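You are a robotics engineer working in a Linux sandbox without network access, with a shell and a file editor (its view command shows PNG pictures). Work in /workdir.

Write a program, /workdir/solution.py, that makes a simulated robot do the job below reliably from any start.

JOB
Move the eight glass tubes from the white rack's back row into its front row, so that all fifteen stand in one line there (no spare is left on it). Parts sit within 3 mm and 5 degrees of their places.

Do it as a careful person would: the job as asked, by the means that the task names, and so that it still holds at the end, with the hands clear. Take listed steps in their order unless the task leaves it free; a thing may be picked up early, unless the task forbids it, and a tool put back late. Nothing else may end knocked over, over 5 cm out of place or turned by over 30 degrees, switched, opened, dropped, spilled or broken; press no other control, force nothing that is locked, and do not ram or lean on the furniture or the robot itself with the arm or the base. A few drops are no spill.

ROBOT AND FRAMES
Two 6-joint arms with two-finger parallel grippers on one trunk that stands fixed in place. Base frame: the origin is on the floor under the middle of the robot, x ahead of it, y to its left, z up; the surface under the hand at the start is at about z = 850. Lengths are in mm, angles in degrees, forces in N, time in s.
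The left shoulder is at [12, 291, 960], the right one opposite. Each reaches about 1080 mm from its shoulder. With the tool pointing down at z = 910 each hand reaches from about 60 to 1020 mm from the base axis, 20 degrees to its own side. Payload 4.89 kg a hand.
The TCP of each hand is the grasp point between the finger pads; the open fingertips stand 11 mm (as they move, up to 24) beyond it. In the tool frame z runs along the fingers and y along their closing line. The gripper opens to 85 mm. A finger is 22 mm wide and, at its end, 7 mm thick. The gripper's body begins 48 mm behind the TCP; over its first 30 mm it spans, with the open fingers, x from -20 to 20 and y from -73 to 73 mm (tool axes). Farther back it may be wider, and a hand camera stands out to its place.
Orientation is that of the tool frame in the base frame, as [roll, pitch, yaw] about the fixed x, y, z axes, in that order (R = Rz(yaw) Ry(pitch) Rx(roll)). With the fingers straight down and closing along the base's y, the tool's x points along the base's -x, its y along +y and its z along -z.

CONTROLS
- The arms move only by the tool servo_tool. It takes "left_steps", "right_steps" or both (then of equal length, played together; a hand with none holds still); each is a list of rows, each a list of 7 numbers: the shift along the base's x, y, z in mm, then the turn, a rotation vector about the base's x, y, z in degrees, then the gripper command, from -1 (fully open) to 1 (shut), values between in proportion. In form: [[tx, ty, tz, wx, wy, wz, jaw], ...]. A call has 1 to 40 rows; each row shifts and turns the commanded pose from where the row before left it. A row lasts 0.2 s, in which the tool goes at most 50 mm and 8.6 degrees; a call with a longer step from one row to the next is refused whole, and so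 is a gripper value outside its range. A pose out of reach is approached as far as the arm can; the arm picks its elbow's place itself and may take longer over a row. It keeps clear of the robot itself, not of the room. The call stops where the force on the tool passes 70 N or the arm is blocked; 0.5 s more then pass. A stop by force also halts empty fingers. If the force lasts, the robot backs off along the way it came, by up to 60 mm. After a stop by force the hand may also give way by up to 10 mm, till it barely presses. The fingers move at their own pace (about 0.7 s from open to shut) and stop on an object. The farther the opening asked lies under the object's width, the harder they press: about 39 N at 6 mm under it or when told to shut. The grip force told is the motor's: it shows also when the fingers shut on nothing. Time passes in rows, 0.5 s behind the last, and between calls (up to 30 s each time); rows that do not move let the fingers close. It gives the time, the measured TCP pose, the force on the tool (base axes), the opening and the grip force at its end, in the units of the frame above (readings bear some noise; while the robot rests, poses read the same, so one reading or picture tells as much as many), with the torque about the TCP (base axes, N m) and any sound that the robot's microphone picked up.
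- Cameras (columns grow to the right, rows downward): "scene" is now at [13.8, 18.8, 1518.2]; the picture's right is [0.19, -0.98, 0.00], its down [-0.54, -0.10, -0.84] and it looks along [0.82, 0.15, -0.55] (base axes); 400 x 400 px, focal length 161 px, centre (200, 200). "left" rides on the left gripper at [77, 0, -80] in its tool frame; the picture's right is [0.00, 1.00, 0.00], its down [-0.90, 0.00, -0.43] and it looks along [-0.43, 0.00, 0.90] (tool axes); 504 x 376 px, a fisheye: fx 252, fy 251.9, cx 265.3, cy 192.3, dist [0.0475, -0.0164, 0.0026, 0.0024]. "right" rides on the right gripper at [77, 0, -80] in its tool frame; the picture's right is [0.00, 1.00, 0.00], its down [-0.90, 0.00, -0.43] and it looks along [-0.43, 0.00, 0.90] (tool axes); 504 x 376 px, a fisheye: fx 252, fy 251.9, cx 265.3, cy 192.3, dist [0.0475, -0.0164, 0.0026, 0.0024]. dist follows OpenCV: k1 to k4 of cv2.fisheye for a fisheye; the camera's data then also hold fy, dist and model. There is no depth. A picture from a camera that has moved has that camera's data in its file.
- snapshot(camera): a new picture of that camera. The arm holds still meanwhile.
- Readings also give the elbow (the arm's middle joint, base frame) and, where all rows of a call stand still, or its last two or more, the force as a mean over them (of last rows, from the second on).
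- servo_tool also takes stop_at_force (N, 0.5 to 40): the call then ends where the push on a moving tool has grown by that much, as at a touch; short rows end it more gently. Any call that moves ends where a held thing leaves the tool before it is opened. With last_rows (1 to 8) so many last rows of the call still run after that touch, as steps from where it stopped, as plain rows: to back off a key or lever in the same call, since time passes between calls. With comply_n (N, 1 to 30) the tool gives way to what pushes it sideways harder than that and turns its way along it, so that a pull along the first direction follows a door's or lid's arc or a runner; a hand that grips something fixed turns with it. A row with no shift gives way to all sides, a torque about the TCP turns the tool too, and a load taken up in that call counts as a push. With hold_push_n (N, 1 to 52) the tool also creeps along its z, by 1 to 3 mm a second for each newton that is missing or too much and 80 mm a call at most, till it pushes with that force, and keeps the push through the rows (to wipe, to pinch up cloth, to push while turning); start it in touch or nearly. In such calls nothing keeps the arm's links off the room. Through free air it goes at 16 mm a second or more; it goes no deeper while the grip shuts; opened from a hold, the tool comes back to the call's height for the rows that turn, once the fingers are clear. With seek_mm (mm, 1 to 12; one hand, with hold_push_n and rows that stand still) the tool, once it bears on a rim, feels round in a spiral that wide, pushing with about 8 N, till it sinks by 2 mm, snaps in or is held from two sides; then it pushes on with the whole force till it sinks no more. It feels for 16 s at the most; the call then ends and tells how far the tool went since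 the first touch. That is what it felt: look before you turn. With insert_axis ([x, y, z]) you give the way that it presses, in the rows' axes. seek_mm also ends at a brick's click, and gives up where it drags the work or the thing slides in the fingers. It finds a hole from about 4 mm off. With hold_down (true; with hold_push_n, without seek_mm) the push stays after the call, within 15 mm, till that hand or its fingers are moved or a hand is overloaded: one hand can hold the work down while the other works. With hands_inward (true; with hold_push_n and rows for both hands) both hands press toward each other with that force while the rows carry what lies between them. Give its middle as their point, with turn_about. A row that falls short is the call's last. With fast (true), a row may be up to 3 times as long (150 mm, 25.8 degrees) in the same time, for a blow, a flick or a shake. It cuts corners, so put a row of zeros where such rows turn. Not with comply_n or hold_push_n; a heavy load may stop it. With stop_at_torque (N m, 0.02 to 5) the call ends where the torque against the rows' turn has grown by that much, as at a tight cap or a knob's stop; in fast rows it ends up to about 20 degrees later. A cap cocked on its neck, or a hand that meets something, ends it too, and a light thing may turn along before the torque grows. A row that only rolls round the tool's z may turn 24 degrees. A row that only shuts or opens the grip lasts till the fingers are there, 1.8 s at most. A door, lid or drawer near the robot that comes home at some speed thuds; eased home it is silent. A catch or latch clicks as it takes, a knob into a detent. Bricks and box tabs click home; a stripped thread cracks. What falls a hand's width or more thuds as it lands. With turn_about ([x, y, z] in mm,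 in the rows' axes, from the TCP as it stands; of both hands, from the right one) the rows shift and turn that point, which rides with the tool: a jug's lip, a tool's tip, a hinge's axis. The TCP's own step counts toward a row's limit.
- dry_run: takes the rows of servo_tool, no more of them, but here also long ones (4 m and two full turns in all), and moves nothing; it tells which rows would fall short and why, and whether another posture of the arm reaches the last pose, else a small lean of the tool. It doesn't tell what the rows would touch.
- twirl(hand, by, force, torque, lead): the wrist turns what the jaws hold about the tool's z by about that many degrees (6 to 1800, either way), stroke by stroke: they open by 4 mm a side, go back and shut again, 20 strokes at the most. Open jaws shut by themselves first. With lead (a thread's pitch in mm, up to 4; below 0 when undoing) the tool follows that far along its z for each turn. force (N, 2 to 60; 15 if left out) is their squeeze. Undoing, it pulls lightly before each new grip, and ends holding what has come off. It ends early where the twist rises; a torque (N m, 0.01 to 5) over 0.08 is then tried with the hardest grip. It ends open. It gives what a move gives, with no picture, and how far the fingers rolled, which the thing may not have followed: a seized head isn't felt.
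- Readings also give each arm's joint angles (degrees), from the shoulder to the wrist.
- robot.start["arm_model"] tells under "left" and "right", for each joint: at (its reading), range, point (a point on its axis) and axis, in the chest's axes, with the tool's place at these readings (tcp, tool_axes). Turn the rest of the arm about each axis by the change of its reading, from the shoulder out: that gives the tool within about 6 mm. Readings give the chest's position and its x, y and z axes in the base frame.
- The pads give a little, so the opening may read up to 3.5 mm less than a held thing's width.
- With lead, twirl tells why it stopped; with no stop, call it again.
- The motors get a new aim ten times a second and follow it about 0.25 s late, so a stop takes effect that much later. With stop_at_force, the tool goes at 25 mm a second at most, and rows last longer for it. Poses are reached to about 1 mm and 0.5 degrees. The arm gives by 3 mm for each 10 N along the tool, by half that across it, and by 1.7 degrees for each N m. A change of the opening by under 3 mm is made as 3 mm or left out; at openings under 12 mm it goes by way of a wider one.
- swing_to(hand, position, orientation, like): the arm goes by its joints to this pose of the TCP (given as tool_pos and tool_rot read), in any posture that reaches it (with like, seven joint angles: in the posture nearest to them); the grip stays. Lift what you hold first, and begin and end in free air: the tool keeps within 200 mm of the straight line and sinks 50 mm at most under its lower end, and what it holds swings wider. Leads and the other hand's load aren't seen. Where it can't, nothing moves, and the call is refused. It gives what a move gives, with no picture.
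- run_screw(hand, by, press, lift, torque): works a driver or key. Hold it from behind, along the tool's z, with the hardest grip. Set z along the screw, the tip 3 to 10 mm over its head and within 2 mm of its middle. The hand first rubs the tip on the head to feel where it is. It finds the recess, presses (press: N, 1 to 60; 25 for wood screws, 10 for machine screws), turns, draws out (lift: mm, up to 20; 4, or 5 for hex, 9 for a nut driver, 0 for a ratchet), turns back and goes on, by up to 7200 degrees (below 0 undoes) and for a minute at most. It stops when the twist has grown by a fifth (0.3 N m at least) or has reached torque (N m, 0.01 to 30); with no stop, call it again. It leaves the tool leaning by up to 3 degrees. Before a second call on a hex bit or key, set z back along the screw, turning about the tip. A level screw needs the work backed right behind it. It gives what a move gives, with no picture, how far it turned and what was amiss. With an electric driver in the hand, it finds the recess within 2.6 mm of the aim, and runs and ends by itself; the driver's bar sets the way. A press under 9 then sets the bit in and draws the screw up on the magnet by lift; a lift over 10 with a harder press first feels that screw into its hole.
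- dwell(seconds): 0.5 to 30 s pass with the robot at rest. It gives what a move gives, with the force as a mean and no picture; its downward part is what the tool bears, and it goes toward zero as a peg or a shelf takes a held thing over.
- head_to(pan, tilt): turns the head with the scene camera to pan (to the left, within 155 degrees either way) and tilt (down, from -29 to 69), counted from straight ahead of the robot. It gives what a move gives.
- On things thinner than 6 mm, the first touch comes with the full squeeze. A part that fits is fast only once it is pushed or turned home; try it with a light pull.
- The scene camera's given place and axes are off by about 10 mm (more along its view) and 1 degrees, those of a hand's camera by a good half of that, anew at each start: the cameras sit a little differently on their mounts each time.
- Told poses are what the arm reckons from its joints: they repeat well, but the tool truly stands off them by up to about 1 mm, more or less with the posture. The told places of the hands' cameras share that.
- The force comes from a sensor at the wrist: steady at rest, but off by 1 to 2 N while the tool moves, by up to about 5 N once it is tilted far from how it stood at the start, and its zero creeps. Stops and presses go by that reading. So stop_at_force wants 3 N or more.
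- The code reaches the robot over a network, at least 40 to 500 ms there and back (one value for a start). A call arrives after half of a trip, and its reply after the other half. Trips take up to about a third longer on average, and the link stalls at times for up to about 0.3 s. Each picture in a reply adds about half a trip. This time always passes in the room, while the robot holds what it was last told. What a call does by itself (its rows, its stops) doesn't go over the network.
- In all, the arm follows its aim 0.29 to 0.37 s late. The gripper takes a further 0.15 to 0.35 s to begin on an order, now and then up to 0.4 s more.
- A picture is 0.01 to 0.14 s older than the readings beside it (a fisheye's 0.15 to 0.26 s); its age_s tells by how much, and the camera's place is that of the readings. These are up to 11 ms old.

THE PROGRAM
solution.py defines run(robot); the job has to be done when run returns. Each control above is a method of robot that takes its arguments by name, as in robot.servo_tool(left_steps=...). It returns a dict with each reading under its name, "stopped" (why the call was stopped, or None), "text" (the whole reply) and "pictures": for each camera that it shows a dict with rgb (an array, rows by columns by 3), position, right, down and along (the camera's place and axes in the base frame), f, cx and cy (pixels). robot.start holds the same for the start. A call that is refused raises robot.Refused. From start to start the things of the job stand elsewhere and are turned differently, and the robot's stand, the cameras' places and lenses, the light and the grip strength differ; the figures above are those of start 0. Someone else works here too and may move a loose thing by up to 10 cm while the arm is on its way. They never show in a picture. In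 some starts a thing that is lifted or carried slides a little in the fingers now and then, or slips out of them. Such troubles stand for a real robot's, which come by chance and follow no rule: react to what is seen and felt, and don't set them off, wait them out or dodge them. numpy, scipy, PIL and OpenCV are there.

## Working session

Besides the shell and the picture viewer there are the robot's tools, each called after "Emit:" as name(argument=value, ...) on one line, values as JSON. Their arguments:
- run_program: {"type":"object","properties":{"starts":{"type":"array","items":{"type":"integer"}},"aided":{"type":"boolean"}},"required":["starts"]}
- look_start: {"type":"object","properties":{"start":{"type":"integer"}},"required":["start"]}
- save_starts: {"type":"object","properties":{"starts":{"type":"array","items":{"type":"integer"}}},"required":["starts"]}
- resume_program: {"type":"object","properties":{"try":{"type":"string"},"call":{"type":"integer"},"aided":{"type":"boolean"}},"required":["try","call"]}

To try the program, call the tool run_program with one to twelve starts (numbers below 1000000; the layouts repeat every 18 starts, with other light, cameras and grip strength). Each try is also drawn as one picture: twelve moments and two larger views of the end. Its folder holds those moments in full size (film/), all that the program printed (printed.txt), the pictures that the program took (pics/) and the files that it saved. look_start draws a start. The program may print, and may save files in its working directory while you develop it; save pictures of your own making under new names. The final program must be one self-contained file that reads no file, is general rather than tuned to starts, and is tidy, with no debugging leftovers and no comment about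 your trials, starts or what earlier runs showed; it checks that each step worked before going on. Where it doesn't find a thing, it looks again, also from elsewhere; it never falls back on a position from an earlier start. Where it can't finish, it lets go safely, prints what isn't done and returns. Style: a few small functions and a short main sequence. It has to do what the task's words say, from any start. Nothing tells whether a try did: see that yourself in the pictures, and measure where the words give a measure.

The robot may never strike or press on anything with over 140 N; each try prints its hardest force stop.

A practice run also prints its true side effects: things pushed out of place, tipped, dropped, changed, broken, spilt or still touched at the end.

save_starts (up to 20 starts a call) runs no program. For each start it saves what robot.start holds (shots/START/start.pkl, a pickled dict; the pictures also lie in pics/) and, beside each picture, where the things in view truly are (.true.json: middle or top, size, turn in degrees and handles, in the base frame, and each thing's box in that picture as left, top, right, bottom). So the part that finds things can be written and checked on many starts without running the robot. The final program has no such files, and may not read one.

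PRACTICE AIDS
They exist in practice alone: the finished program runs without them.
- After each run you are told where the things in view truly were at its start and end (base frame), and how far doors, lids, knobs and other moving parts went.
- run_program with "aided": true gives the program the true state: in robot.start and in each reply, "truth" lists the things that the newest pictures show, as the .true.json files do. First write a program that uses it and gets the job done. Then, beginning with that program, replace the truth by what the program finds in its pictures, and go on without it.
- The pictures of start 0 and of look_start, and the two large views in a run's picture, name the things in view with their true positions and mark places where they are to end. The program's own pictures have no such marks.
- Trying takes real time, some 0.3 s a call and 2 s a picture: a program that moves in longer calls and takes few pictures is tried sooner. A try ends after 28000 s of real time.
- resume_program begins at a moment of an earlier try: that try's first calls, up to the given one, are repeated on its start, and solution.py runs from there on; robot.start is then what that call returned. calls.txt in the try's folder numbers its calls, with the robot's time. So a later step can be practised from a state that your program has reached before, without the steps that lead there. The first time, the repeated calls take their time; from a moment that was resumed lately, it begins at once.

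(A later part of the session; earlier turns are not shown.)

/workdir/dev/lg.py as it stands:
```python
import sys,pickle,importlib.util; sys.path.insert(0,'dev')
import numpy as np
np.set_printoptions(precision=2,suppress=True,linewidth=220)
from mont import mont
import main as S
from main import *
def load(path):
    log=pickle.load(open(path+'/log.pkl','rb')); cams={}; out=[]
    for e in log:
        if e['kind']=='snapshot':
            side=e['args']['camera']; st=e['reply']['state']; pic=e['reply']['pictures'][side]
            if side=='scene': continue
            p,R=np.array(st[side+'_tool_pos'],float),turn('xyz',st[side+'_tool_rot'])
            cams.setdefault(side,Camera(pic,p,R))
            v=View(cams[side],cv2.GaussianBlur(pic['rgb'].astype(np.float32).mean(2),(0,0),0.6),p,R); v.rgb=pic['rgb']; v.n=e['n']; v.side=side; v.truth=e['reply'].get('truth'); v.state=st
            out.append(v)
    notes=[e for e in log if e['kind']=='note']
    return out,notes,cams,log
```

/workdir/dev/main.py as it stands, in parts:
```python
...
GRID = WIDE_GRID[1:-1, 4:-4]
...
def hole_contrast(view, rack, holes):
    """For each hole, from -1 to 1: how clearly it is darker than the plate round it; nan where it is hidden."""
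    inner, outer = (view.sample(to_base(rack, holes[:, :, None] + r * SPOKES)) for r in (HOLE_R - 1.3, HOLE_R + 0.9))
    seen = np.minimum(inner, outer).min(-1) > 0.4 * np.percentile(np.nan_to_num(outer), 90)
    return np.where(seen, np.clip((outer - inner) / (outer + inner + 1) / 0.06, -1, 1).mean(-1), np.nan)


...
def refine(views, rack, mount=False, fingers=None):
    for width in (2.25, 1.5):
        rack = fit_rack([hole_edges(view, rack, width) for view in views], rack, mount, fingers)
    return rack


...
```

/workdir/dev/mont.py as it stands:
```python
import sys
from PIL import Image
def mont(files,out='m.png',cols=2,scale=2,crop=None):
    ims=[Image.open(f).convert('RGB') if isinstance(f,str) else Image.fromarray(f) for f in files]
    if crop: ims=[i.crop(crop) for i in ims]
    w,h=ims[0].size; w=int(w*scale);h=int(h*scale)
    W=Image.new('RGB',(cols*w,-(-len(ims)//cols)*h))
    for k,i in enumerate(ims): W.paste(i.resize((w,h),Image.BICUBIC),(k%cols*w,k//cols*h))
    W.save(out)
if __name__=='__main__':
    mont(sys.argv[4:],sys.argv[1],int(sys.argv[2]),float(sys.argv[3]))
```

Emit:
run_program(starts=[200,201,202,203,204,205,206,210,211,212,214,216])

```text
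start 200: the program ran to its end; ended at 473 s after 292 calls; force stops 0; side effects: none; picture: runs/014_start200/film.png
truly, at the start (base frame, mm): glass test tube middle [847.0, 6.0, 937.0], turned -90.0 degrees; glass test tube middle [847.0, -9.0, 937.0], turned -90.0 degrees; glass test tube middle [847.0, -24.0, 937.0], turned -90.0 degrees; glass test tube middle [847.0, -39.0, 937.0], turned -90.0 degrees; glass test tube middle [782.0, -115.0, 937.0], turned -90.0 degrees; glass test tube middle [782.0, -131.0, 937.0], turned -90.0 degrees; glass test tube middle [782.0, -146.0, 937.0], turned -90.0 degrees; glass test tube middle [782.0, -161.0, 937.0], turned -90.0 degrees; glass test tube middle [782.0, -176.0, 937.0], turned -90.0 degrees; glass test tube middle [782.0, -192.0, 937.0], turned -90.0 degrees; glass test tube middle [782.0, -206.0, 937.0], turned -90.0 degrees; glass test tube middle [846.0, 368.0, 905.0], turned -64.0 degrees; tube stopper middle [812.0, 381.0, 957.0], turned -64.0 degrees; tube stopper middle [801.0, 405.0, 957.0], turned -64.0 degrees; tube stopper middle [789.0, 428.0, 957.0], turned -64.0 degrees; blank tube middle [846.0, 311.0, 905.0], turned -64.0 degrees
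truly, at the end (base frame, mm): glass test tube middle [782.0, -100.0, 937.0], turned -90.0 degrees; glass test tube middle [781.0, -85.0, 937.0], turned -90.0 degrees; glass test tube middle [781.0, -69.0, 937.0], turned -90.0 degrees; glass test tube middle [781.0, -54.0, 937.0], turned -90.0 degrees; glass test tube middle [782.0, -39.0, 937.0], turned -90.0 degrees; glass test tube middle [782.0, -24.0, 937.0], turned -90.0 degrees; glass test tube middle [782.0, -8.0, 937.0], turned -90.0 degrees; glass test tube middle [781.0, 7.0, 937.0], turned -90.0 degrees; glass test tube middle [782.0, -115.0, 937.0], turned -90.0 degrees; glass test tube middle [782.0, -130.0, 937.0], turned -90.0 degrees; glass test tube middle [782.0, -145.0, 937.0], turned -90.0 degrees; glass test tube middle [782.0, -160.0, 937.0], turned -90.0 degrees; glass test tube middle [782.0, -176.0, 937.0], turned -90.0 degrees; glass test tube middle [782.0, -191.0, 937.0], turned -90.0 degrees; glass test tube middle [782.0, -206.0, 937.0], turned -90.0 degrees; glass test tube middle [823.0, 415.0, 905.0], turned -64.0 degrees
Looking again, since the pictures of the rack do not agree.
Looking again, since the pictures of the rack do not agree.
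REACH 29
REACH 31
Looking again, since the pictures of the rack do not agree.
Looking again, since the pictures of the rack do not agree.
Looking again, since the pictures of the rack do not agree.
Looking again, since the pictures of the rack do not agree.
REACH 225
REACH 227
Looking again, since the pictures of the rack do not agree.
Looking again, since the pictures of the rack do not agree.
REACH 251
REACH 253
Looking again, since the pictures of the rack do not agree.
REACH 265
REACH 267
Looking again, since the pictures of the rack do not agree.
Looking again, since the pictures of the rack do not agree.
REACH 291
Not done: 8 front holes were empty when last counted.
pushes [1, 1, 2, 1, 1, 1, 1, 1] leans [25, 25, 25, 30, 30, 35, 35, 40] troubles 11

start 201: the program ran to its end; ended at 236 s after 166 calls; force stops 0; side effects: none; picture: runs/014_start201/film.png
truly, at the start (base frame, mm): glass test tube middle [747.0, 106.0, 937.0], turned -90.0 degrees; glass test tube middle [747.0, 91.0, 937.0], turned -90.0 degrees; glass test tube middle [747.0, 76.0, 937.0], turned -90.0 degrees; glass test tube middle [747.0, 61.0, 937.0], turned -90.0 degrees; glass test tube middle [747.0, 46.0, 937.0], turned -90.0 degrees; glass test tube middle [747.0, 30.0, 937.0], turned -90.0 degrees; glass test tube middle [682.0, -15.0, 937.0], turned -90.0 degrees; glass test tube middle [682.0, -31.0, 937.0], turned -90.0 degrees; glass test tube middle [682.0, -46.0, 937.0], turned -90.0 degrees; glass test tube middle [682.0, -61.0, 937.0], turned -90.0 degrees; glass test tube middle [682.0, -76.0, 937.0], turned -90.0 degrees; glass test tube middle [682.0, -92.0, 937.0], turned -90.0 degrees; glass test tube middle [682.0, -106.0, 937.0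], turned -90.0 degrees; glass test tube middle [783.0, 528.0, 905.0], turned -92.0 degrees; glass test tube middle [781.0, 476.0, 905.0], turned -92.0 degrees; white test tube rack middle [714.0, 9.0, 908.0], turned -90.0 degrees
truly, at the end (base frame, mm): glass test tube middle [747.0, 106.0, 937.0], turned -90.0 degrees; glass test tube middle [747.0, 91.0, 937.0], turned -90.0 degrees; glass test tube middle [747.0, 76.0, 937.0], turned -90.0 degrees; glass test tube middle [747.0, 61.0, 937.0], turned -90.0 degrees; glass test tube middle [747.0, 46.0, 937.0], turned -90.0 degrees; glass test tube middle [747.0, 30.0, 937.0], turned -90.0 degrees; glass test tube middle [747.0, 15.0, 937.0], turned -90.0 degrees; glass test tube middle [747.0, 0.0, 937.0], turned -90.0 degrees; glass test tube middle [682.0, -15.0, 937.0], turned -90.0 degrees; glass test tube middle [682.0, -31.0, 937.0], turned -90.0 degrees; glass test tube middle [682.0, -46.0, 937.0], turned -90.0 degrees; glass test tube middle [682.0, -61.0, 937.0], turned -90.0 degrees; glass test tube middle [682.0, -76.0, 937.0], turned -90.0 degrees; glass test tube middle [682.0, -92.0, 937.0], turned -90.0 degrees; glass test tube middle [682.0, -106.0, 937.0], turned -90.0 degrees; glass test tube middle [783.0, 528.0, 905.0], turned -92.0 degrees
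Looking again, since the pictures of the rack do not agree.
Looking again, since the pictures of the rack do not agree.
Looking again, since the pictures of the rack do not agree.
Looking again, since the pictures of the rack do not agree.
Looking again, since the pictures of the rack do not agree.
Looking again, since the pictures of the rack do not agree.
Looking again, since the pictures of the rack do not agree.
Looking again, since the pictures of the rack do not agree.
Looking again, since the pictures of the rack do not agree.
Looking again, since the pictures of the rack do not agree.
Looking again, since the pictures of the rack do not agree.
Looking again, since the pictures of the rack do not agree.
Not done: the tubes were never seen.
pushes [] leans [] troubles 12

start 202: the program ran to its end; ended at 287 s after 172 calls; force stops 0; side effects: none; picture: runs/014_start202/film.png
truly, at the start (base frame, mm): glass test tube middle [797.0, 106.0, 937.0], turned -90.0 degrees; glass test tube middle [797.0, 91.0, 937.0], turned -90.0 degrees; glass test tube middle [797.0, 76.0, 937.0], turned -90.0 degrees; glass test tube middle [797.0, 61.0, 937.0], turned -90.0 degrees; glass test tube middle [797.0, 46.0, 937.0], turned -90.0 degrees; glass test tube middle [797.0, 30.0, 937.0], turned -90.0 degrees; glass test tube middle [797.0, 15.0, 937.0], turned -90.0 degrees; glass test tube middle [797.0, 0.0, 937.0], turned -90.0 degrees; glass test tube middle [732.0, -15.0, 937.0], turned -90.0 degrees; glass test tube middle [732.0, -31.0, 937.0], turned -90.0 degrees; glass test tube middle [732.0, -76.0, 937.0], turned -90.0 degrees; glass test tube middle [732.0, -92.0, 937.0], turned -90.0 degrees; glass test tube middle [732.0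, -106.0, 937.0], turned -90.0 degrees; glass test tube middle [785.0, 395.0, 905.0], turned -117.0 degrees; glass test tube middle [762.0, 348.0, 905.0], turned -117.0 degrees; blank tube middle [716.0, 314.0, 905.0], turned -117.0 degrees
truly, at the end (base frame, mm): glass test tube middle [732.0, 0.0, 937.0], turned -90.0 degrees; glass test tube middle [731.0, 15.0, 937.0], turned -89.0 degrees; glass test tube middle [731.0, 31.0, 937.0], turned -90.0 degrees; glass test tube middle [731.0, 46.0, 937.0], turned -90.0 degrees; glass test tube middle [731.0, 61.0, 937.0], turned -89.0 degrees; glass test tube middle [731.0, 76.0, 937.0], turned -89.0 degrees; glass test tube middle [731.0, 92.0, 937.0], turned -90.0 degrees; glass test tube middle [730.0, 107.0, 937.0], turned -89.0 degrees; glass test tube middle [732.0, -15.0, 937.0], turned -90.0 degrees; glass test tube middle [732.0, -30.0, 937.0], turned -90.0 degrees; glass test tube middle [732.0, -45.0, 937.0], turned -90.0 degrees; glass test tube middle [732.0, -60.0, 937.0], turned -90.0 degrees; glass test tube middle [732.0, -76.0, 937.0], turned -90.0 degrees; glass test tube middle [733.0, -91.0, 937.0], turned -90.0 degrees; glass test tube middle [733.0, -107.0, 937.0], turned -90.0 degrees; glass test tube middle [785.0, 395.0, 905.0], turned -117.0 degrees
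Done: all fifteen tubes stand in the front row.
pushes [1, 1, 1, 1, 1, 1, 1, 1] leans [10, 10, 10, 10, 10, 10, 10, 10] troubles 0

start 203: the program ran to its end; ended at 340 s after 182 calls; force stops 0; side effects: none; picture: runs/014_start203/film.png
truly, at the start (base frame, mm): glass test tube middle [847.0, 106.0, 937.0], turned -90.0 degrees; glass test tube middle [847.0, 91.0, 937.0], turned -90.0 degrees; glass test tube middle [847.0, 76.0, 937.0], turned -90.0 degrees; glass test tube middle [847.0, 61.0, 937.0], turned -90.0 degrees; glass test tube middle [847.0, 46.0, 937.0], turned -90.0 degrees; glass test tube middle [847.0, 30.0, 937.0], turned -90.0 degrees; glass test tube middle [847.0, 15.0, 937.0], turned -90.0 degrees; glass test tube middle [847.0, 0.0, 937.0], turned -90.0 degrees; glass test tube middle [782.0, -15.0, 937.0], turned -90.0 degrees; glass test tube middle [782.0, -31.0, 937.0], turned -90.0 degrees; glass test tube middle [782.0, -46.0, 937.0], turned -90.0 degrees; glass test tube middle [782.0, -61.0, 937.0], turned -90.0 degrees; glass test tube middle [782.0, -76.0, 937.0], turned -90.0 degrees; glass test tube middle [782.0, -92.0, 937.0], turned -90.0 degrees; glass test tube middle [782.0, -106.0, 937.0], turned -90.0 degrees; glass test tube middle [877.0, 366.0, 905.0], turned -99.0 degrees
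truly, at the end (base frame, mm): glass test tube middle [780.0, 0.0, 937.0], turned -90.0 degrees; glass test tube middle [781.0, 15.0, 937.0], turned -90.0 degrees; glass test tube middle [780.0, 30.0, 937.0], turned -90.0 degrees; glass test tube middle [781.0, 45.0, 937.0], turned -89.0 degrees; glass test tube middle [780.0, 61.0, 937.0], turned -90.0 degrees; glass test tube middle [780.0, 76.0, 937.0], turned -89.0 degrees; glass test tube middle [780.0, 91.0, 937.0], turned -89.0 degrees; glass test tube middle [780.0, 107.0, 937.0], turned -90.0 degrees; glass test tube middle [782.0, -15.0, 937.0], turned -90.0 degrees; glass test tube middle [782.0, -30.0, 937.0], turned -90.0 degrees; glass test tube middle [782.0, -46.0, 937.0], turned -90.0 degrees; glass test tube middle [782.0, -61.0, 937.0], turned -90.0 degrees; glass test tube middle [782.0, -76.0, 937.0], turned -90.0 degrees; glass test tube middle [782.0, -91.0, 937.0], turned -90.0 degrees; glass test tube middle [782.0, -107.0, 937.0], turned -90.0 degrees; glass test tube middle [885.0, 418.0, 905.0], turned -99.0 degrees
Done: all fifteen tubes stand in the front row.
pushes [1, 1, 1, 2, 2, 1, 1, 4] leans [10, 10, 10, 15, 15, 20, 20, 25] troubles 0

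start 204: the program ran to its end; ended at 327 s after 174 calls; force stops 0; side effects: none; picture: runs/014_start204/film.png
truly, at the start (base frame, mm): glass test tube middle [747.0, 106.0, 937.0], turned -90.0 degrees; glass test tube middle [747.0, 91.0, 937.0], turned -90.0 degrees; glass test tube middle [747.0, 76.0, 937.0], turned -90.0 degrees; glass test tube middle [747.0, 15.0, 937.0], turned -90.0 degrees; glass test tube middle [747.0, 0.0, 937.0], turned -90.0 degrees; glass test tube middle [682.0, -15.0, 937.0], turned -90.0 degrees; glass test tube middle [682.0, -31.0, 937.0], turned -90.0 degrees; glass test tube middle [682.0, -46.0, 937.0], turned -90.0 degrees; glass test tube middle [682.0, -61.0, 937.0], turned -90.0 degrees; glass test tube middle [682.0, -76.0, 937.0], turned -90.0 degrees; glass test tube middle [682.0, -92.0, 937.0], turned -90.0 degrees; glass test tube middle [682.0, -106.0, 937.0], turned -90.0 degrees; glass test tube middle [765.0, 498.0, 905.0], turned -114.0 degrees; glass test tube middle [743.0, 451.0, 905.0], turned -114.0 degrees; blank tube middle [699.0, 414.0, 905.0], turned -114.0 degrees; white test tube rack middle [714.0, 9.0, 908.0], turned -90.0 degrees
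truly, at the end (base frame, mm): glass test tube middle [680.0, 0.0, 937.0], turned -90.0 degrees; glass test tube middle [682.0, 15.0, 937.0], turned -89.0 degrees; glass test tube middle [681.0, 30.0, 937.0], turned -90.0 degrees; glass test tube middle [681.0, 46.0, 937.0], turned -89.0 degrees; glass test tube middle [681.0, 61.0, 937.0], turned -89.0 degrees; glass test tube middle [681.0, 76.0, 937.0], turned -90.0 degrees; glass test tube middle [680.0, 91.0, 937.0], turned -90.0 degrees; glass test tube middle [681.0, 106.0, 937.0], turned -90.0 degrees; glass test tube middle [682.0, -15.0, 937.0], turned -90.0 degrees; glass test tube middle [682.0, -30.0, 937.0], turned -90.0 degrees; glass test tube middle [682.0, -46.0, 937.0], turned -90.0 degrees; glass test tube middle [682.0, -61.0, 937.0], turned -90.0 degrees; glass test tube middle [682.0, -76.0, 937.0], turned -90.0 degrees; glass test tube middle [682.0, -91.0, 937.0], turned -90.0 degrees; glass test tube middle [682.0, -106.0, 937.0], turned -90.0 degrees; glass test tube middle [765.0, 498.0, 905.0], turned -114.0 degrees
Done: all fifteen tubes stand in the front row.
pushes [2, 1, 1, 1, 1, 1, 1, 1] leans [10, 10, 10, 10, 10, 10, 10, 10] troubles 0

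start 205: the program ran to its end; ended at 282 s after 172 calls; force stops 0; side effects: none; picture: runs/014_start205/film.png
truly, at the start (base frame, mm): glass test tube middle [797.0, 6.0, 937.0], turned -90.0 degrees; glass test tube middle [797.0, -9.0, 937.0], turned -90.0 degrees; glass test tube middle [797.0, -24.0, 937.0], turned -90.0 degrees; glass test tube middle [797.0, -39.0, 937.0], turned -90.0 degrees; glass test tube middle [797.0, -54.0, 937.0], turned -90.0 degrees; glass test tube middle [797.0, -70.0, 937.0], turned -90.0 degrees; glass test tube middle [797.0, -85.0, 937.0], turned -90.0 degrees; glass test tube middle [732.0, -176.0, 937.0], turned -90.0 degrees; glass test tube middle [732.0, -192.0, 937.0], turned -90.0 degrees; glass test tube middle [732.0, -206.0, 937.0], turned -90.0 degrees; glass test tube middle [811.0, 311.0, 905.0], turned -82.0 degrees
truly, at the end (base frame, mm): glass test tube middle [732.0, -100.0, 937.0], turned -90.0 degrees; glass test tube middle [732.0, -85.0, 937.0], turned -90.0 degrees; glass test tube middle [732.0, -70.0, 937.0], turned -90.0 degrees; glass test tube middle [732.0, -54.0, 937.0], turned -90.0 degrees; glass test tube middle [731.0, -39.0, 937.0], turned -90.0 degrees; glass test tube middle [732.0, -24.0, 937.0], turned -90.0 degrees; glass test tube middle [731.0, -9.0, 937.0], turned -90.0 degrees; glass test tube middle [732.0, 6.0, 937.0], turned -90.0 degrees; glass test tube middle [732.0, -115.0, 937.0], turned -90.0 degrees; glass test tube middle [732.0, -130.0, 937.0], turned -90.0 degrees; glass test tube middle [732.0, -146.0, 937.0], turned -90.0 degrees; glass test tube middle [732.0, -161.0, 937.0], turned -90.0 degrees; glass test tube middle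 [732.0, -176.0, 937.0], turned -90.0 degrees; glass test tube middle [732.0, -191.0, 937.0], turned -90.0 degrees; glass test tube middle [733.0, -206.0, 937.0], turned -90.0 degrees; glass test tube middle [811.0, 311.0, 905.0], turned -82.0 degrees
Done: all fifteen tubes stand in the front row.
pushes [1, 1, 1, 1, 1, 1, 1, 1] leans [10, 10, 10, 10, 15, 15, 20, 25] troubles 0

start 206: the program ran to its end; ended at 289 s after 174 calls; force stops 0; side effects: none; picture: runs/014_start206/film.png
truly, at the start (base frame, mm): glass test tube middle [797.0, 106.0, 937.0], turned -90.0 degrees; glass test tube middle [797.0, 91.0, 937.0], turned -90.0 degrees; glass test tube middle [797.0, 76.0, 937.0], turned -90.0 degrees; glass test tube middle [797.0, 61.0, 937.0], turned -90.0 degrees; glass test tube middle [732.0, -15.0, 937.0], turned -90.0 degrees; glass test tube middle [732.0, -31.0, 937.0], turned -90.0 degrees; glass test tube middle [732.0, -46.0, 937.0], turned -90.0 degrees; glass test tube middle [732.0, -61.0, 937.0], turned -90.0 degrees; glass test tube middle [732.0, -76.0, 937.0], turned -90.0 degrees; glass test tube middle [732.0, -92.0, 937.0], turned -90.0 degrees; glass test tube middle [732.0, -106.0, 937.0], turned -90.0 degrees; glass test tube middle [766.0, 363.0, 905.0], turned -73.0 degrees; tube stopper middle [734.0, 382.0, 957.0], turned -73.0 degrees; tube stopper middle [726.0, 407.0, 957.0], turned -73.0 degrees; tube stopper middle [719.0, 432.0, 957.0], turned -73.0 degrees; blank tube middle [756.0, 307.0, 905.0], turned -73.0 degrees
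truly, at the end (base frame, mm): glass test tube middle [732.0, 1.0, 937.0], turned -90.0 degrees; glass test tube middle [731.0, 16.0, 937.0], turned -90.0 degrees; glass test tube middle [730.0, 31.0, 937.0], turned -90.0 degrees; glass test tube middle [731.0, 46.0, 937.0], turned -90.0 degrees; glass test tube middle [730.0, 61.0, 937.0], turned -90.0 degrees; glass test tube middle [732.0, 77.0, 937.0], turned -90.0 degrees; glass test tube middle [731.0, 92.0, 937.0], turned -90.0 degrees; glass test tube middle [731.0, 107.0, 937.0], turned -89.0 degrees; glass test tube middle [732.0, -14.0, 937.0], turned -90.0 degrees; glass test tube middle [732.0, -30.0, 937.0], turned -90.0 degrees; glass test tube middle [732.0, -45.0, 937.0], turned -90.0 degrees; glass test tube middle [732.0, -60.0, 937.0], turned -90.0 degrees; glass test tube middle [732.0, -75.0, 937.0], turned -90.0 degrees; glass test tube middle [732.0, -91.0, 937.0], turned -90.0 degrees; glass test tube middle [732.0, -106.0, 937.0], turned -90.0 degrees; glass test tube middle [766.0, 363.0, 905.0], turned -73.0 degrees
Done: all fifteen tubes stand in the front row.
pushes [1, 1, 1, 1, 1, 2, 1, 1] leans [10, 10, 10, 10, 10, 10, 10, 10] troubles 0

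start 210: the program ran to its end; ended at 312 s after 186 calls; force stops 0; side effects: none; picture: runs/014_start210/film.png
truly, at the start (base frame, mm): glass test tube middle [747.0, 56.0, 937.0], turned -90.0 degrees; glass test tube middle [747.0, 41.0, 937.0], turned -90.0 degrees; glass test tube middle [747.0, 26.0, 937.0], turned -90.0 degrees; glass test tube middle [747.0, 11.0, 937.0], turned -90.0 degrees; glass test tube middle [747.0, -4.0, 937.0], turned -90.0 degrees; glass test tube middle [747.0, -20.0, 937.0], turned -90.0 degrees; glass test tube middle [747.0, -35.0, 937.0], turned -90.0 degrees; glass test tube middle [747.0, -50.0, 937.0], turned -90.0 degrees; glass test tube middle [682.0, -65.0, 937.0], turned -90.0 degrees; glass test tube middle [682.0, -81.0, 937.0], turned -90.0 degrees; glass test tube middle [682.0, -96.0, 937.0], turned -90.0 degrees; glass test tube middle [682.0, -111.0, 937.0], turned -90.0 degrees; glass test tube middle [682.0, -126.0, 937.0], turned -90.0 degrees; glass test tube middle [682.0, -142.0, 937.0], turned -90.0 degrees; glass test tube middle [682.0, -156.0, 937.0], turned -90.0 degrees; glass test tube middle [722.0, 413.0, 905.0], turned -62.0 degrees
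truly, at the end (base frame, mm): glass test tube middle [679.0, -49.0, 937.0], turned -89.0 degrees; glass test tube middle [679.0, -34.0, 937.0], turned -89.0 degrees; glass test tube middle [680.0, -19.0, 937.0], turned -89.0 degrees; glass test tube middle [679.0, -4.0, 937.0], turned -89.0 degrees; glass test tube middle [680.0, 11.0, 937.0], turned -89.0 degrees; glass test tube middle [678.0, 27.0, 937.0], turned -88.0 degrees; glass test tube middle [678.0, 42.0, 937.0], turned -89.0 degrees; glass test tube middle [678.0, 57.0, 937.0], turned -88.0 degrees; glass test tube middle [681.0, -65.0, 937.0], turned -89.0 degrees; glass test tube middle [681.0, -80.0, 937.0], turned -89.0 degrees; glass test tube middle [681.0, -95.0, 937.0], turned -89.0 degrees; glass test tube middle [682.0, -110.0, 937.0], turned -89.0 degrees; glass test tube middle [682.0, -125.0, 937.0], turned -89.0 degrees; glass test tube middle [682.0, -141.0, 937.0], turned -89.0 degrees; glass test tube middle [682.0, -157.0, 937.0], turned -89.0 degrees; glass test tube middle [722.0, 413.0, 905.0], turned -62.0 degrees
Done: all fifteen tubes stand in the front row.
pushes [1, 1, 1, 1, 2, 7, 1, 1] leans [10, 10, 10, 10, 10, 10, 10, 10] troubles 0

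start 211: the program ran to its end; ended at 296 s after 174 calls; force stops 0; side effects: none; picture: runs/014_start211/film.png
truly, at the start (base frame, mm): glass test tube middle [747.0, 106.0, 937.0], turned -90.0 degrees; glass test tube middle [747.0, 91.0, 937.0], turned -90.0 degrees; glass test tube middle [747.0, 76.0, 937.0], turned -90.0 degrees; glass test tube middle [747.0, 61.0, 937.0], turned -90.0 degrees; glass test tube middle [747.0, 46.0, 937.0], turned -90.0 degrees; glass test tube middle [747.0, 30.0, 937.0], turned -90.0 degrees; glass test tube middle [747.0, 15.0, 937.0], turned -90.0 degrees; glass test tube middle [747.0, 0.0, 937.0], turned -90.0 degrees; glass test tube middle [682.0, -15.0, 937.0], turned -90.0 degrees; glass test tube middle [682.0, -31.0, 937.0], turned -90.0 degrees; glass test tube middle [682.0, -46.0, 937.0], turned -90.0 degrees; glass test tube middle [682.0, -61.0, 937.0], turned -90.0 degrees; glass test tube middle [682.0, -76.0, 937.0], turned -90.0 degrees; glass test tube middle [682.0, -92.0, 937.0], turned -90.0 degrees; glass test tube middle [682.0, -106.0, 937.0], turned -90.0 degrees; glass test tube middle [712.0, 539.0, 905.0], turned -80.0 degrees
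truly, at the end (base frame, mm): glass test tube middle [681.0, 1.0, 937.0], turned -90.0 degrees; glass test tube middle [682.0, 16.0, 937.0], turned -90.0 degrees; glass test tube middle [681.0, 31.0, 937.0], turned -90.0 degrees; glass test tube middle [680.0, 46.0, 937.0], turned -90.0 degrees; glass test tube middle [681.0, 62.0, 937.0], turned -88.0 degrees; glass test tube middle [681.0, 77.0, 937.0], turned -90.0 degrees; glass test tube middle [681.0, 92.0, 937.0], turned -89.0 degrees; glass test tube middle [681.0, 107.0, 937.0], turned -90.0 degrees; glass test tube middle [682.0, -14.0, 937.0], turned -90.0 degrees; glass test tube middle [682.0, -30.0, 937.0], turned -90.0 degrees; glass test tube middle [682.0, -45.0, 937.0], turned -90.0 degrees; glass test tube middle [682.0, -60.0, 937.0], turned -90.0 degrees; glass test tube middle [682.0, -75.0, 937.0], turned -90.0 degrees; glass test tube middle [682.0, -90.0, 937.0], turned -90.0 degrees; glass test tube middle [683.0, -107.0, 937.0], turned -90.0 degrees; glass test tube middle [712.0, 539.0, 905.0], turned -80.0 degrees
Done: all fifteen tubes stand in the front row.
pushes [1, 1, 1, 2, 1, 1, 1, 1] leans [10, 10, 10, 10, 10, 10, 10, 10] troubles 0

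start 212: the program ran to its end; ended at 298 s after 174 calls; force stops 0; side effects: none; picture: runs/014_start212/film.png
truly, at the start (base frame, mm): glass test tube middle [747.0, 106.0, 937.0], turned -90.0 degrees; glass test tube middle [747.0, 91.0, 937.0], turned -90.0 degrees; glass test tube middle [747.0, 76.0, 937.0], turned -90.0 degrees; glass test tube middle [747.0, 61.0, 937.0], turned -90.0 degrees; glass test tube middle [747.0, 46.0, 937.0], turned -90.0 degrees; glass test tube middle [747.0, 30.0, 937.0], turned -90.0 degrees; glass test tube middle [747.0, 0.0, 937.0], turned -90.0 degrees; glass test tube middle [682.0, -15.0, 937.0], turned -90.0 degrees; glass test tube middle [682.0, -31.0, 937.0], turned -90.0 degrees; glass test tube middle [682.0, -46.0, 937.0], turned -90.0 degrees; glass test tube middle [682.0, -61.0, 937.0], turned -90.0 degrees; glass test tube middle [682.0, -76.0, 937.0], turned -90.0 degrees; glass test tube middle [682.0, -92.0, 937.0], turned -90.0 degrees; glass test tube middle [682.0, -106.0, 937.0], turned -90.0 degrees; glass test tube middle [756.0, 393.0, 905.0], turned -88.0 degrees; white test tube rack middle [714.0, 9.0, 908.0], turned -90.0 degrees
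truly, at the end (base frame, mm): glass test tube middle [682.0, 0.0, 937.0], turned -90.0 degrees; glass test tube middle [682.0, 16.0, 937.0], turned -90.0 degrees; glass test tube middle [681.0, 31.0, 937.0], turned -90.0 degrees; glass test tube middle [681.0, 46.0, 937.0], turned -90.0 degrees; glass test tube middle [680.0, 61.0, 937.0], turned -90.0 degrees; glass test tube middle [680.0, 76.0, 937.0], turned -89.0 degrees; glass test tube middle [681.0, 91.0, 937.0], turned -90.0 degrees; glass test tube middle [681.0, 107.0, 937.0], turned -89.0 degrees; glass test tube middle [682.0, -15.0, 937.0], turned -90.0 degrees; glass test tube middle [682.0, -30.0, 937.0], turned -90.0 degrees; glass test tube middle [682.0, -45.0, 937.0], turned -90.0 degrees; glass test tube middle [682.0, -61.0, 937.0], turned -90.0 degrees; glass test tube middle [682.0, -76.0, 937.0], turned -90.0 degrees; glass test tube middle [682.0, -91.0, 937.0], turned -90.0 degrees; glass test tube middle [682.0, -107.0, 937.0], turned -90.0 degrees; glass test tube middle [754.0, 446.0, 905.0], turned -88.0 degrees
Done: all fifteen tubes stand in the front row.
pushes [1, 1, 1, 1, 2, 1, 1, 1] leans [10, 10, 10, 10, 10, 10, 10, 10] troubles 0

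start 214: the program ran to its end; ended at 310 s after 172 calls; force stops 0; side effects: none; picture: runs/014_start214/film.png
truly, at the start (base frame, mm): glass test tube middle [797.0, 107.0, 937.0], turned -90.0 degrees; glass test tube middle [797.0, 91.0, 937.0], turned -90.0 degrees; glass test tube middle [797.0, 76.0, 937.0], turned -90.0 degrees; glass test tube middle [797.0, 61.0, 937.0], turned -90.0 degrees; glass test tube middle [797.0, 46.0, 937.0], turned -90.0 degrees; glass test tube middle [797.0, 30.0, 937.0], turned -90.0 degrees; glass test tube middle [797.0, 15.0, 937.0], turned -90.0 degrees; glass test tube middle [797.0, 0.0, 937.0], turned -90.0 degrees; glass test tube middle [732.0, -15.0, 937.0], turned -90.0 degrees; glass test tube middle [732.0, -30.0, 937.0], turned -90.0 degrees; glass test tube middle [732.0, -45.0, 937.0], turned -90.0 degrees; glass test tube middle [732.0, -61.0, 937.0], turned -90.0 degrees; glass test tube middle [732.0, -76.0, 937.0], turned -90.0 degrees; glass test tube middle [732.0, -91.0, 937.0], turned -90.0 degrees; glass test tube middle [733.0, -106.0, 937.0], turned -90.0 degrees; glass test tube middle [783.0, 485.0, 905.0], turned -98.0 degrees
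truly, at the end (base frame, mm): glass test tube middle [732.0, 0.0, 937.0], turned -90.0 degrees; glass test tube middle [732.0, 15.0, 937.0], turned -89.0 degrees; glass test tube middle [731.0, 31.0, 937.0], turned -90.0 degrees; glass test tube middle [731.0, 46.0, 937.0], turned -88.0 degrees; glass test tube middle [732.0, 61.0, 937.0], turned -89.0 degrees; glass test tube middle [731.0, 76.0, 937.0], turned -90.0 degrees; glass test tube middle [731.0, 92.0, 937.0], turned -90.0 degrees; glass test tube middle [731.0, 107.0, 937.0], turned -90.0 degrees; glass test tube middle [732.0, -15.0, 937.0], turned -90.0 degrees; glass test tube middle [732.0, -30.0, 937.0], turned -90.0 degrees; glass test tube middle [732.0, -45.0, 937.0], turned -90.0 degrees; glass test tube middle [732.0, -61.0, 937.0], turned -90.0 degrees; glass test tube middle [732.0, -76.0, 937.0], turned -90.0 degrees; glass test tube middle [733.0, -91.0, 937.0], turned -90.0 degrees; glass test tube middle [733.0, -106.0, 937.0], turned -90.0 degrees; glass test tube middle [783.0, 485.0, 905.0], turned -98.0 degrees
Done: all fifteen tubes stand in the front row.
pushes [1, 1, 1, 1, 1, 1, 1, 1] leans [10, 10, 10, 10, 10, 10, 10, 10] troubles 0

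start 216: the program ran to its end; ended at 363 s after 186 calls; force stops 0; side effects: none; picture: runs/014_start216/film.png
truly, at the start (base frame, mm): glass test tube middle [797.0, -9.0, 937.0], turned -90.0 degrees; glass test tube middle [797.0, -24.0, 937.0], turned -90.0 degrees; glass test tube middle [797.0, -39.0, 937.0], turned -90.0 degrees; glass test tube middle [732.0, -131.0, 937.0], turned -90.0 degrees; glass test tube middle [732.0, -146.0, 937.0], turned -90.0 degrees; glass test tube middle [732.0, -161.0, 937.0], turned -90.0 degrees; glass test tube middle [732.0, -176.0, 937.0], turned -90.0 degrees; glass test tube middle [732.0, -192.0, 937.0], turned -90.0 degrees; glass test tube middle [732.0, -206.0, 937.0], turned -90.0 degrees; glass test tube middle [783.0, 432.0, 905.0], turned -113.0 degrees; glass test tube middle [762.0, 385.0, 905.0], turned -113.0 degrees
truly, at the end (base frame, mm): glass test tube middle [730.0, -99.0, 937.0], turned -90.0 degrees; glass test tube middle [732.0, -84.0, 937.0], turned -90.0 degrees; glass test tube middle [730.0, -68.0, 937.0], turned -90.0 degrees; glass test tube middle [730.0, -54.0, 937.0], turned -90.0 degrees; glass test tube middle [731.0, -39.0, 937.0], turned -89.0 degrees; glass test tube middle [730.0, -23.0, 937.0], turned -90.0 degrees; glass test tube middle [730.0, -8.0, 937.0], turned -89.0 degrees; glass test tube middle [730.0, 8.0, 937.0], turned -89.0 degrees; glass test tube middle [732.0, -114.0, 937.0], turned -90.0 degrees; glass test tube middle [732.0, -129.0, 937.0], turned -90.0 degrees; glass test tube middle [732.0, -144.0, 937.0], turned -90.0 degrees; glass test tube middle [732.0, -160.0, 937.0], turned -90.0 degrees; glass test tube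 middle [732.0, -175.0, 937.0], turned -90.0 degrees; glass test tube middle [732.0, -190.0, 937.0], turned -90.0 degrees; glass test tube middle [732.0, -205.0, 937.0], turned -90.0 degrees; glass test tube middle [783.0, 432.0, 905.0], turned -113.0 degrees
Done: all fifteen tubes stand in the front row.
pushes [1, 1, 1, 1, 7, 2, 1, 1] leans [10, 10, 10, 10, 15, 15, 20, 25] troubles 0
```

```bash
cd /workdir && for s in 201 200; do head -22 runs/014_start$s/notes.txt | cut -c1-120; echo; done; python3 - <<'E'
import sys; sys.path.insert(0,'dev')
from lg import *
ims=[]
for s in (201,200):
    views,notes,cams,log=load(f'runs/014_start{s}')
    ims.append(np.hstack([v.rgb for v in views[1:4]]))
cv2.imwrite('m.png',np.vstack(ims)[...,::-1])
E
```

```text
[7] search_rack score=0.14 rack=[716. -14. 953.   0.] margin=220 
[9] search_rack score=0.15 rack=[716. -13. 953.   0.] margin=60 
[11] search_rack score=0.16 rack=[717.  -9. 957.   0.] margin=60 
[11] shows_rack ok=True c=0.62 n=30 
[13] search_rack score=0.1 rack=[719.77  -9.53 953.03   0.34] margin=7 
[13] shows_rack ok=True c=0.61 n=30 
[13] shows_rack ok=False c=0.35 n=30 
[13] trouble what=the pictures of the rack do not agree 
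[19] search_rack score=0.14 rack=[715. -14. 953.   0.] margin=220 
[21] search_rack score=0.15 rack=[716. -10. 957.   0.] margin=60 
[23] search_rack score=0.15 rack=[717.  -9. 957.   0.] margin=60 
[23] shows_rack ok=True c=0.63 n=30 
[25] search_rack score=0.09 rack=[718.54  -6.33 956.02   0.33] margin=7 
[25] shows_rack ok=True c=0.62 n=30 
[25] shows_rack ok=False c=0.34 n=30 
[25] trouble what=the pictures of the rack do not agree 
[31] search_rack score=0.14 rack=[716.  -7. 961.   0.] margin=220 
[33] search_rack score=0.15 rack=[716. -10. 957.   0.] margin=60 
[35] search_rack score=0.16 rack=[717.  -9. 957.   0.] margin=60 
[35] shows_rack ok=True c=0.62 n=30 
[37] search_rack score=0.1 rack=[719.72  -9.46 953.03   0.31] margin=7 
[37] shows_rack ok=True c=0.62 n=30 

[7] search_rack score=0.12 rack=[ 806. -102.  953.    0.] margin=220 
[9] search_rack score=0.17 rack=[ 810. -101.  953.    0.] margin=60 
[11] search_rack score=0.17 rack=[ 811. -104.  949.    0.] margin=60 
[11] shows_rack ok=True c=0.71 n=30 
[13] search_rack score=0.13 rack=[ 809.73 -103.19  952.94   -0.7 ] margin=7 
[13] shows_rack ok=True c=0.71 n=30 
[13] shows_rack ok=False c=0.33 n=30 
[13] trouble what=the pictures of the rack do not agree 
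[19] search_rack score=0.12 rack=[ 806. -102.  953.    0.] margin=220 
[21] search_rack score=0.17 rack=[ 809. -105.  949.    0.] margin=60 
[23] search_rack score=0.17 rack=[ 811. -104.  949.    0.] margin=60 
[23] shows_rack ok=True c=0.7 n=30 
[25] search_rack score=0.13 rack=[ 809.6  -103.58  952.94   -0.69] margin=7 
[25] shows_rack ok=True c=0.71 n=30 
[25] shows_rack ok=True c=0.43 n=30 
[27] search_rack score=0.18 rack=[ 812.2  -102.54  952.95   -0.7 ] margin=7 
[27] shows_rack ok=True c=0.71 n=30 
[27] shows_rack ok=False c=0.33 n=30 
[27] trouble what=the pictures of the rack do not agree 
   OUT OF REACH
   OUT OF REACH
[33] search_rack score=0.12 rack=[ 806. -102.  953.    0.] margin=220 
```

View /workdir/m.png

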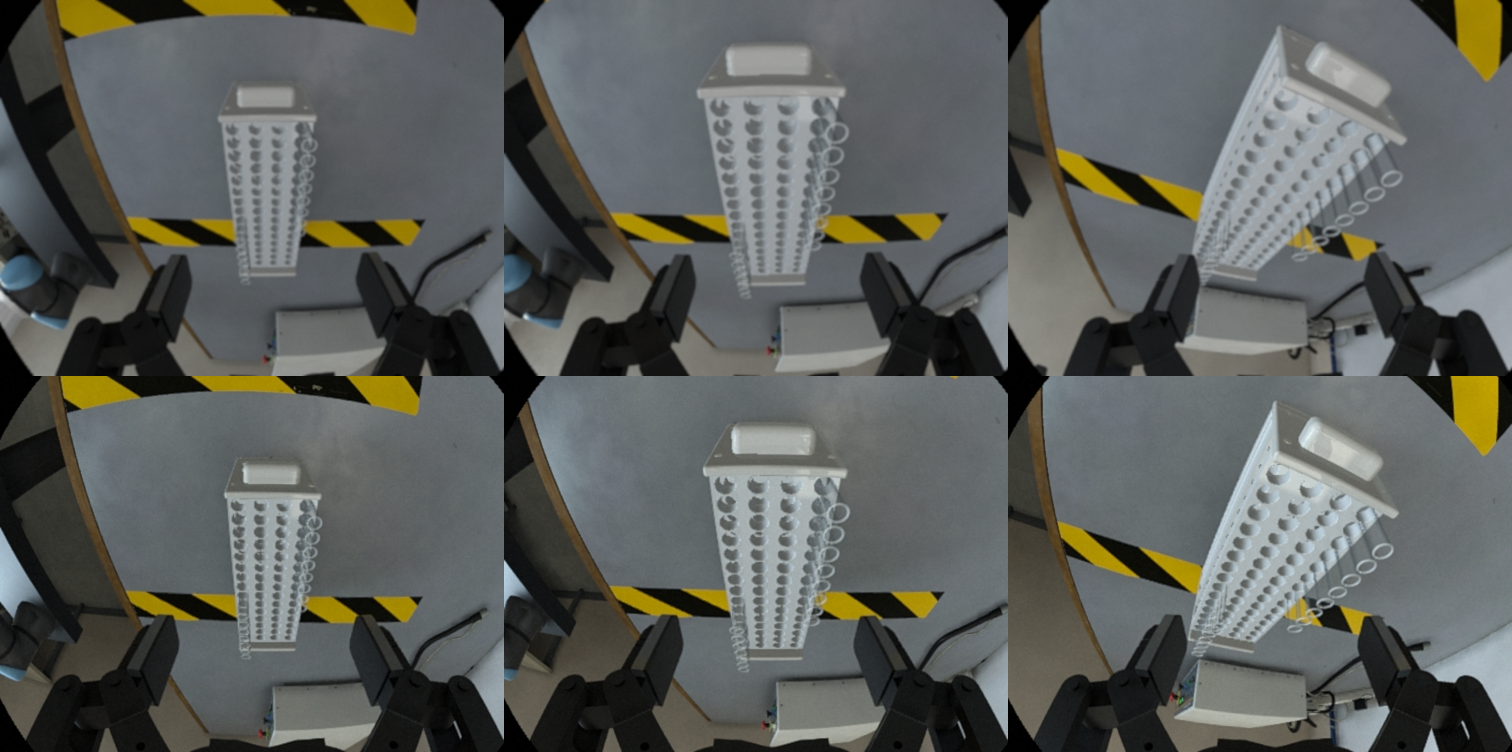

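```bash
cd /workdir && cat > dev/t17.py <<'E'
import sys,glob,warnings; sys.path.insert(0,'dev'); warnings.simplefilter('ignore')
from lg import *
from multiprocessing import Pool
def one(path):
    views,notes,cams,log=load(path)
    sv=[e for e in notes if e['tag']=='survey']
    if not sv: return None
    sv=sv[0]; cams['left'].error=sv['error']; rack=sv['rack']
    i=max(k for k,v in enumerate(views) if v.n<=sv.get('n0',0)) if 'n0' in sv else 8
    vs=views[i-8:i+1]
    c=[np.nanmean(hole_contrast(v,rack,GRID)[1:3]) for v in vs]
    tr=[]; seat=[]
    for v in views[i+1:]:
        if v.state['left_gripper_width']<40 and v.position[2]<1115:
            r=refine([v],rack); h=hole_contrast(v,r,GRID)[1:3]
            if np.nanmean(h)>0.2: rack=r
            tr.append((np.nanmean(h),np.isfinite(h).sum()))
    tr=np.array(tr)
    return path[5:],np.array(c),'track min',tr.min(0)
if __name__=='__main__':
    with Pool(4) as p:
        for r in p.map(one,sorted(glob.glob(sys.argv[1]))):
            if r: print(*r)
E
python3 dev/t17.py 'runs/01[124]_*'
```

```text
011_start10 [0.31 0.45 0.44 0.33 0.62 0.56 0.76 0.74 0.12] track min [ 0.41 11.  ]
011_start19 [0.77 0.73 0.59 0.54 0.69 0.66 0.43 0.51 0.37] track min [ 0.71 12.  ]
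011_start20 [0.56 0.84 0.82 0.46 0.79 0.8  0.74 0.65 0.5 ] track min [ 0.69 14.  ]
011_start27 [0.62 0.7  0.75 0.55 0.75 0.74 0.62 0.63 0.48] track min [ 0.56 17.  ]
011_start33 [0.75 0.81 0.91 0.78 0.83 0.89 0.7  0.68 0.74] track min [ 0.75 15.  ]
011_start35 [0.8  0.89 0.92 0.78 0.89 0.89 0.59 0.52 0.77] track min [ 0.69 15.  ]
011_start38 [0.27 0.48 0.35 0.16 0.38 0.33 0.13 0.28 0.12] track min [ 0.52 18.  ]
011_start46 [0.62 0.7  0.76 0.69 0.73 0.77 0.62 0.63 0.71] track min [ 0.67 11.  ]
012_start109 [0.8  0.86 0.88 0.79 0.82 0.89 0.76 0.71 0.77] track min [ 0.65 13.  ]
012_start110 [0.76 0.92 0.88 0.82 0.88 0.89 0.73 0.63 0.92] track min [ 0.74 19.  ]
012_start117 [0.67 0.76 0.88 0.51 0.83 0.82 0.58 0.51 0.32] track min [0.67 9.  ]
012_start118 [0.64 0.88 0.91 0.75 0.88 0.88 0.51 0.43 0.55] track min [ 0.64 11.  ]
012_start119 [0.8  0.9  0.87 0.83 0.87 0.89 0.65 0.64 0.79] track min [ 0.73 11.  ]
012_start123 [0.79 0.87 0.92 0.83 0.91 0.9  0.74 0.68 0.87] track min [ 0.76 13.  ]
014_start200 [ 0.21  0.44  0.41  0.14  0.65  0.52  0.79  0.74 -0.2 ] track min [ 0.53 15.  ]
014_start202 [0.85 0.89 0.87 0.73 0.81 0.86 0.66 0.56 0.66] track min [ 0.69 13.  ]
014_start203 [0.64 0.81 0.83 0.66 0.83 0.87 0.68 0.63 0.55] track min [ 0.65 14.  ]
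014_start204 [0.75 0.83 0.81 0.69 0.73 0.84 0.72 0.7  0.7 ] track min [0.7 9. ]
014_start205 [0.32 0.64 0.67 0.6  0.67 0.65 0.65 0.54 0.53] track min [ 0.65 12.  ]
014_start206 [0.85 0.9  0.9  0.82 0.87 0.89 0.67 0.61 0.69] track min [ 0.69 12.  ]
014_start210 [0.74 0.81 0.86 0.8  0.73 0.82 0.64 0.64 0.88] track min [ 0.72 15.  ]
014_start211 [0.74 0.72 0.78 0.56 0.84 0.84 0.76 0.69 0.54] track min [ 0.61 10.  ]
014_start212 [0.83 0.84 0.85 0.78 0.8  0.86 0.73 0.68 0.89] track min [ 0.7 13. ]
014_start214 [0.86 0.88 0.88 0.81 0.81 0.85 0.65 0.59 0.9 ] track min [ 0.73 12.  ]
014_start216 [0.76 0.9  0.91 0.71 0.9  0.88 0.74 0.69 0.59] track min [ 0.64 11.  ]
```

```bash
cd /workdir && grep -h -E "survey|lookout|nearer" runs/011_start38/notes.txt runs/011_start10/notes.txt | cut -c1-200; for d in runs/012_* runs/014_*; do echo -n "${d:5} "; grep -h " survey" $d/notes.txt | cut -d' ' -f3- | tr '\n' ' '; echo; done | cut -c1-260
```

```text
[7] lookout score=0.12 rack=[ 812. -123.  953.    0.] 
[9] nearer score=0.17 rack=[ 812. -107.  953.    0.] 
[23] survey rack=[ 813.95 -100.25  952.      0.23] error=[ 5.66  1.79  3.16 -0.28 -0.16 -0.4 ] contrast=[0.88 0.76 0.86 0.86 0.73 0.71] 
[173] lookout score=0.11 rack=[ 812. -112.  953.    0.] 
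[175] nearer score=0.17 rack=[813. -98. 953.   0.] 
[189] survey rack=[813.51 -98.5  952.18   0.19] error=[ 5.83  1.8   2.9  -0.29 -0.15 -0.38] contrast=[0.86 0.72 0.85 0.89 0.73 0.71] 
[7] lookout score=0.1 rack=[811.  27. 945.   0.] 
[9] nearer score=0.16 rack=[812.  41. 941.   0.] 
[23] survey rack=[813.76  49.32 952.18   0.31] error=[  3.48  -1.5  -11.17   0.09   0.31   0.16] contrast=[0.61 0.45 0.77 0.74 0.73 0.72] 
[159] lookout score=0.11 rack=[812.  49. 953.   0.] 
[161] nearer score=0.15 rack=[812.  46. 949.   0.] 
[175] survey rack=[813.75  49.53 952.58   0.28] error=[  3.53  -1.57 -11.34   0.05   0.35   0.2 ] contrast=[0.63 0.39 0.83 0.76 0.71 0.7 ] 
012_start109 rack=[663.35 -50.72 952.42   0.12] n=15 error=[-5.47  0.09  5.62  0.11  0.37  0.01]  rack=[663.24 -48.44 952.81   0.26] n=15 error=[-5.08  0.08  5.27  0.04  0.4   0.12]  
012_start110 rack=[ 813.95 -100.29  952.53    0.28] n=15 error=[-1.37  6.26 -0.34 -0.63  0.51 -0.14]  rack=[814.   -98.79 952.69   0.29] n=15 error=[-1.35  6.41 -0.49 -0.62  0.49 -0.02]  
012_start117 rack=[813.63  99.56 952.41   0.  ] n=15 error=[ 2.78 -4.16 -9.86  0.3  -0.13 -0.14]  rack=[813.78 100.49 952.56   0.25] n=15 error=[ 2.85 -4.53 -9.85  0.27 -0.02 -0.26]  
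012_start118 rack=[813.46  49.31 952.35   0.19] n=15 error=[  2.23   1.   -15.12   0.17   0.11   0.05]  rack=[813.69  50.27 952.44   0.34] n=15 error=[  2.36   1.13 -15.18   0.16   0.04   0.02]  
012_start119 rack=[813.57 -50.54 952.21   0.08] n=15 error=[ 2.95 -2.29 -0.91  0.05  0.02  0.08]  rack=[813.55 -50.61 952.42   0.11] n=15 error=[ 3.04 -2.43 -1.1   0.04  0.05  0.05]  
012_start123 rack=[813.28 -50.47 952.1   -0.1 ] n=15 error=[-3.02  0.8  -5.03 -0.26  0.26 -0.08]  rack=[814.15 -49.12 952.1   -0.36] n=15 error=[-3.16  0.58 -4.84 -0.26  0.32 -0.22]  
014_start200 rack=[ 813.06 -101.84  952.45   -0.07] n=15 error=[-1.64 -1.66 -2.16  0.35  0.79 -0.14]  
014_start201 
014_start202 rack=[763.63  -0.57 952.44   0.  ] n=15 error=[-2.03  3.36 -2.18  0.16  0.13 -0.02]  rack=[763.54   0.07 952.48   0.16] n=15 error=[-1.88  3.37 -2.51  0.16  0.13  0.03]  
014_start203 rack=[813.69   0.14 951.66   0.34] n=15 error=[-5.73  1.1   9.17 -0.29 -0.14  0.11]  rack=[813.13   0.47 951.88   0.59] n=15 error=[-5.5   0.93  8.71 -0.35 -0.09  0.1 ]  
014_start204 rack=[713.77  -0.42 952.61   0.38] n=15 error=[ 1.79 -5.12  2.75 -0.17  0.07 -0.01]  rack=[713.24  -0.38 952.49  -0.02] n=15 error=[ 1.85 -4.42  2.77 -0.16 -0.11  0.36]  
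014_start205 rack=[ 763.85 -100.56  952.39    0.03] n=15 error=[ 6.07  2.12 -9.07 -0.38  0.76  0.07]  rack=[ 763.79 -100.52  952.6     0.08] n=15 error=[ 6.17  2.1  -9.08 -0.47  0.72 -0.01]  
014_start206 rack=[763.84  -1.   951.38   0.15] n=15 error=[ 7.71 -0.17 -6.72 -0.6  -0.27  0.09]  rack=[763.42   0.17 951.78   0.02] n=15 error=[ 7.98 -0.14 -7.09 -0.61 -0.29  0.1 ]  
014_start210 rack=[713.83 -50.77 952.52   0.28] n=15 error=[ 0.87  4.18  6.65 -0.05  0.42  0.34]  rack=[712.33 -49.53 952.77   0.89] n=15 error=[ 1.1   4.13  6.34 -0.14  0.47  0.44]  
014_start211 rack=[713.59  -0.96 953.02   0.12] n=15 error=[ -3.67  -1.73 -10.66   0.11  -0.32  -0.29]  rack=[713.58  -0.01 952.92   0.18] n=15 error=[ -3.43  -1.55 -10.54   0.09  -0.39  -0.29]  
014_start212 rack=[713.85  -0.45 952.43   0.29] n=15 error=[-4.15  2.43 -3.97  0.12  0.47  0.41]  rack=[713.83  -0.03 952.64   0.21] n=15 error=[-4.1   2.52 -4.1   0.1   0.47  0.49]  
014_start214 rack=[764.13  -0.36 952.74   0.1 ] n=15 error=[-0.7  -0.7   3.52  0.26 -0.05  0.38]  rack=[764.26  -0.31 952.63   0.24] n=15 error=[-0.68 -0.97  3.71  0.2   0.03  0.28]  
014_start216 rack=[ 763.76 -100.16  952.95    0.08] n=15 error=[-0.92 -1.14 -0.33  0.31  0.25  0.61]  rack=[763.03 -98.82 952.65  -0.21] n=15 error=[-1.13 -0.36 -0.33  0.38 -0.03  0.88]  
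```

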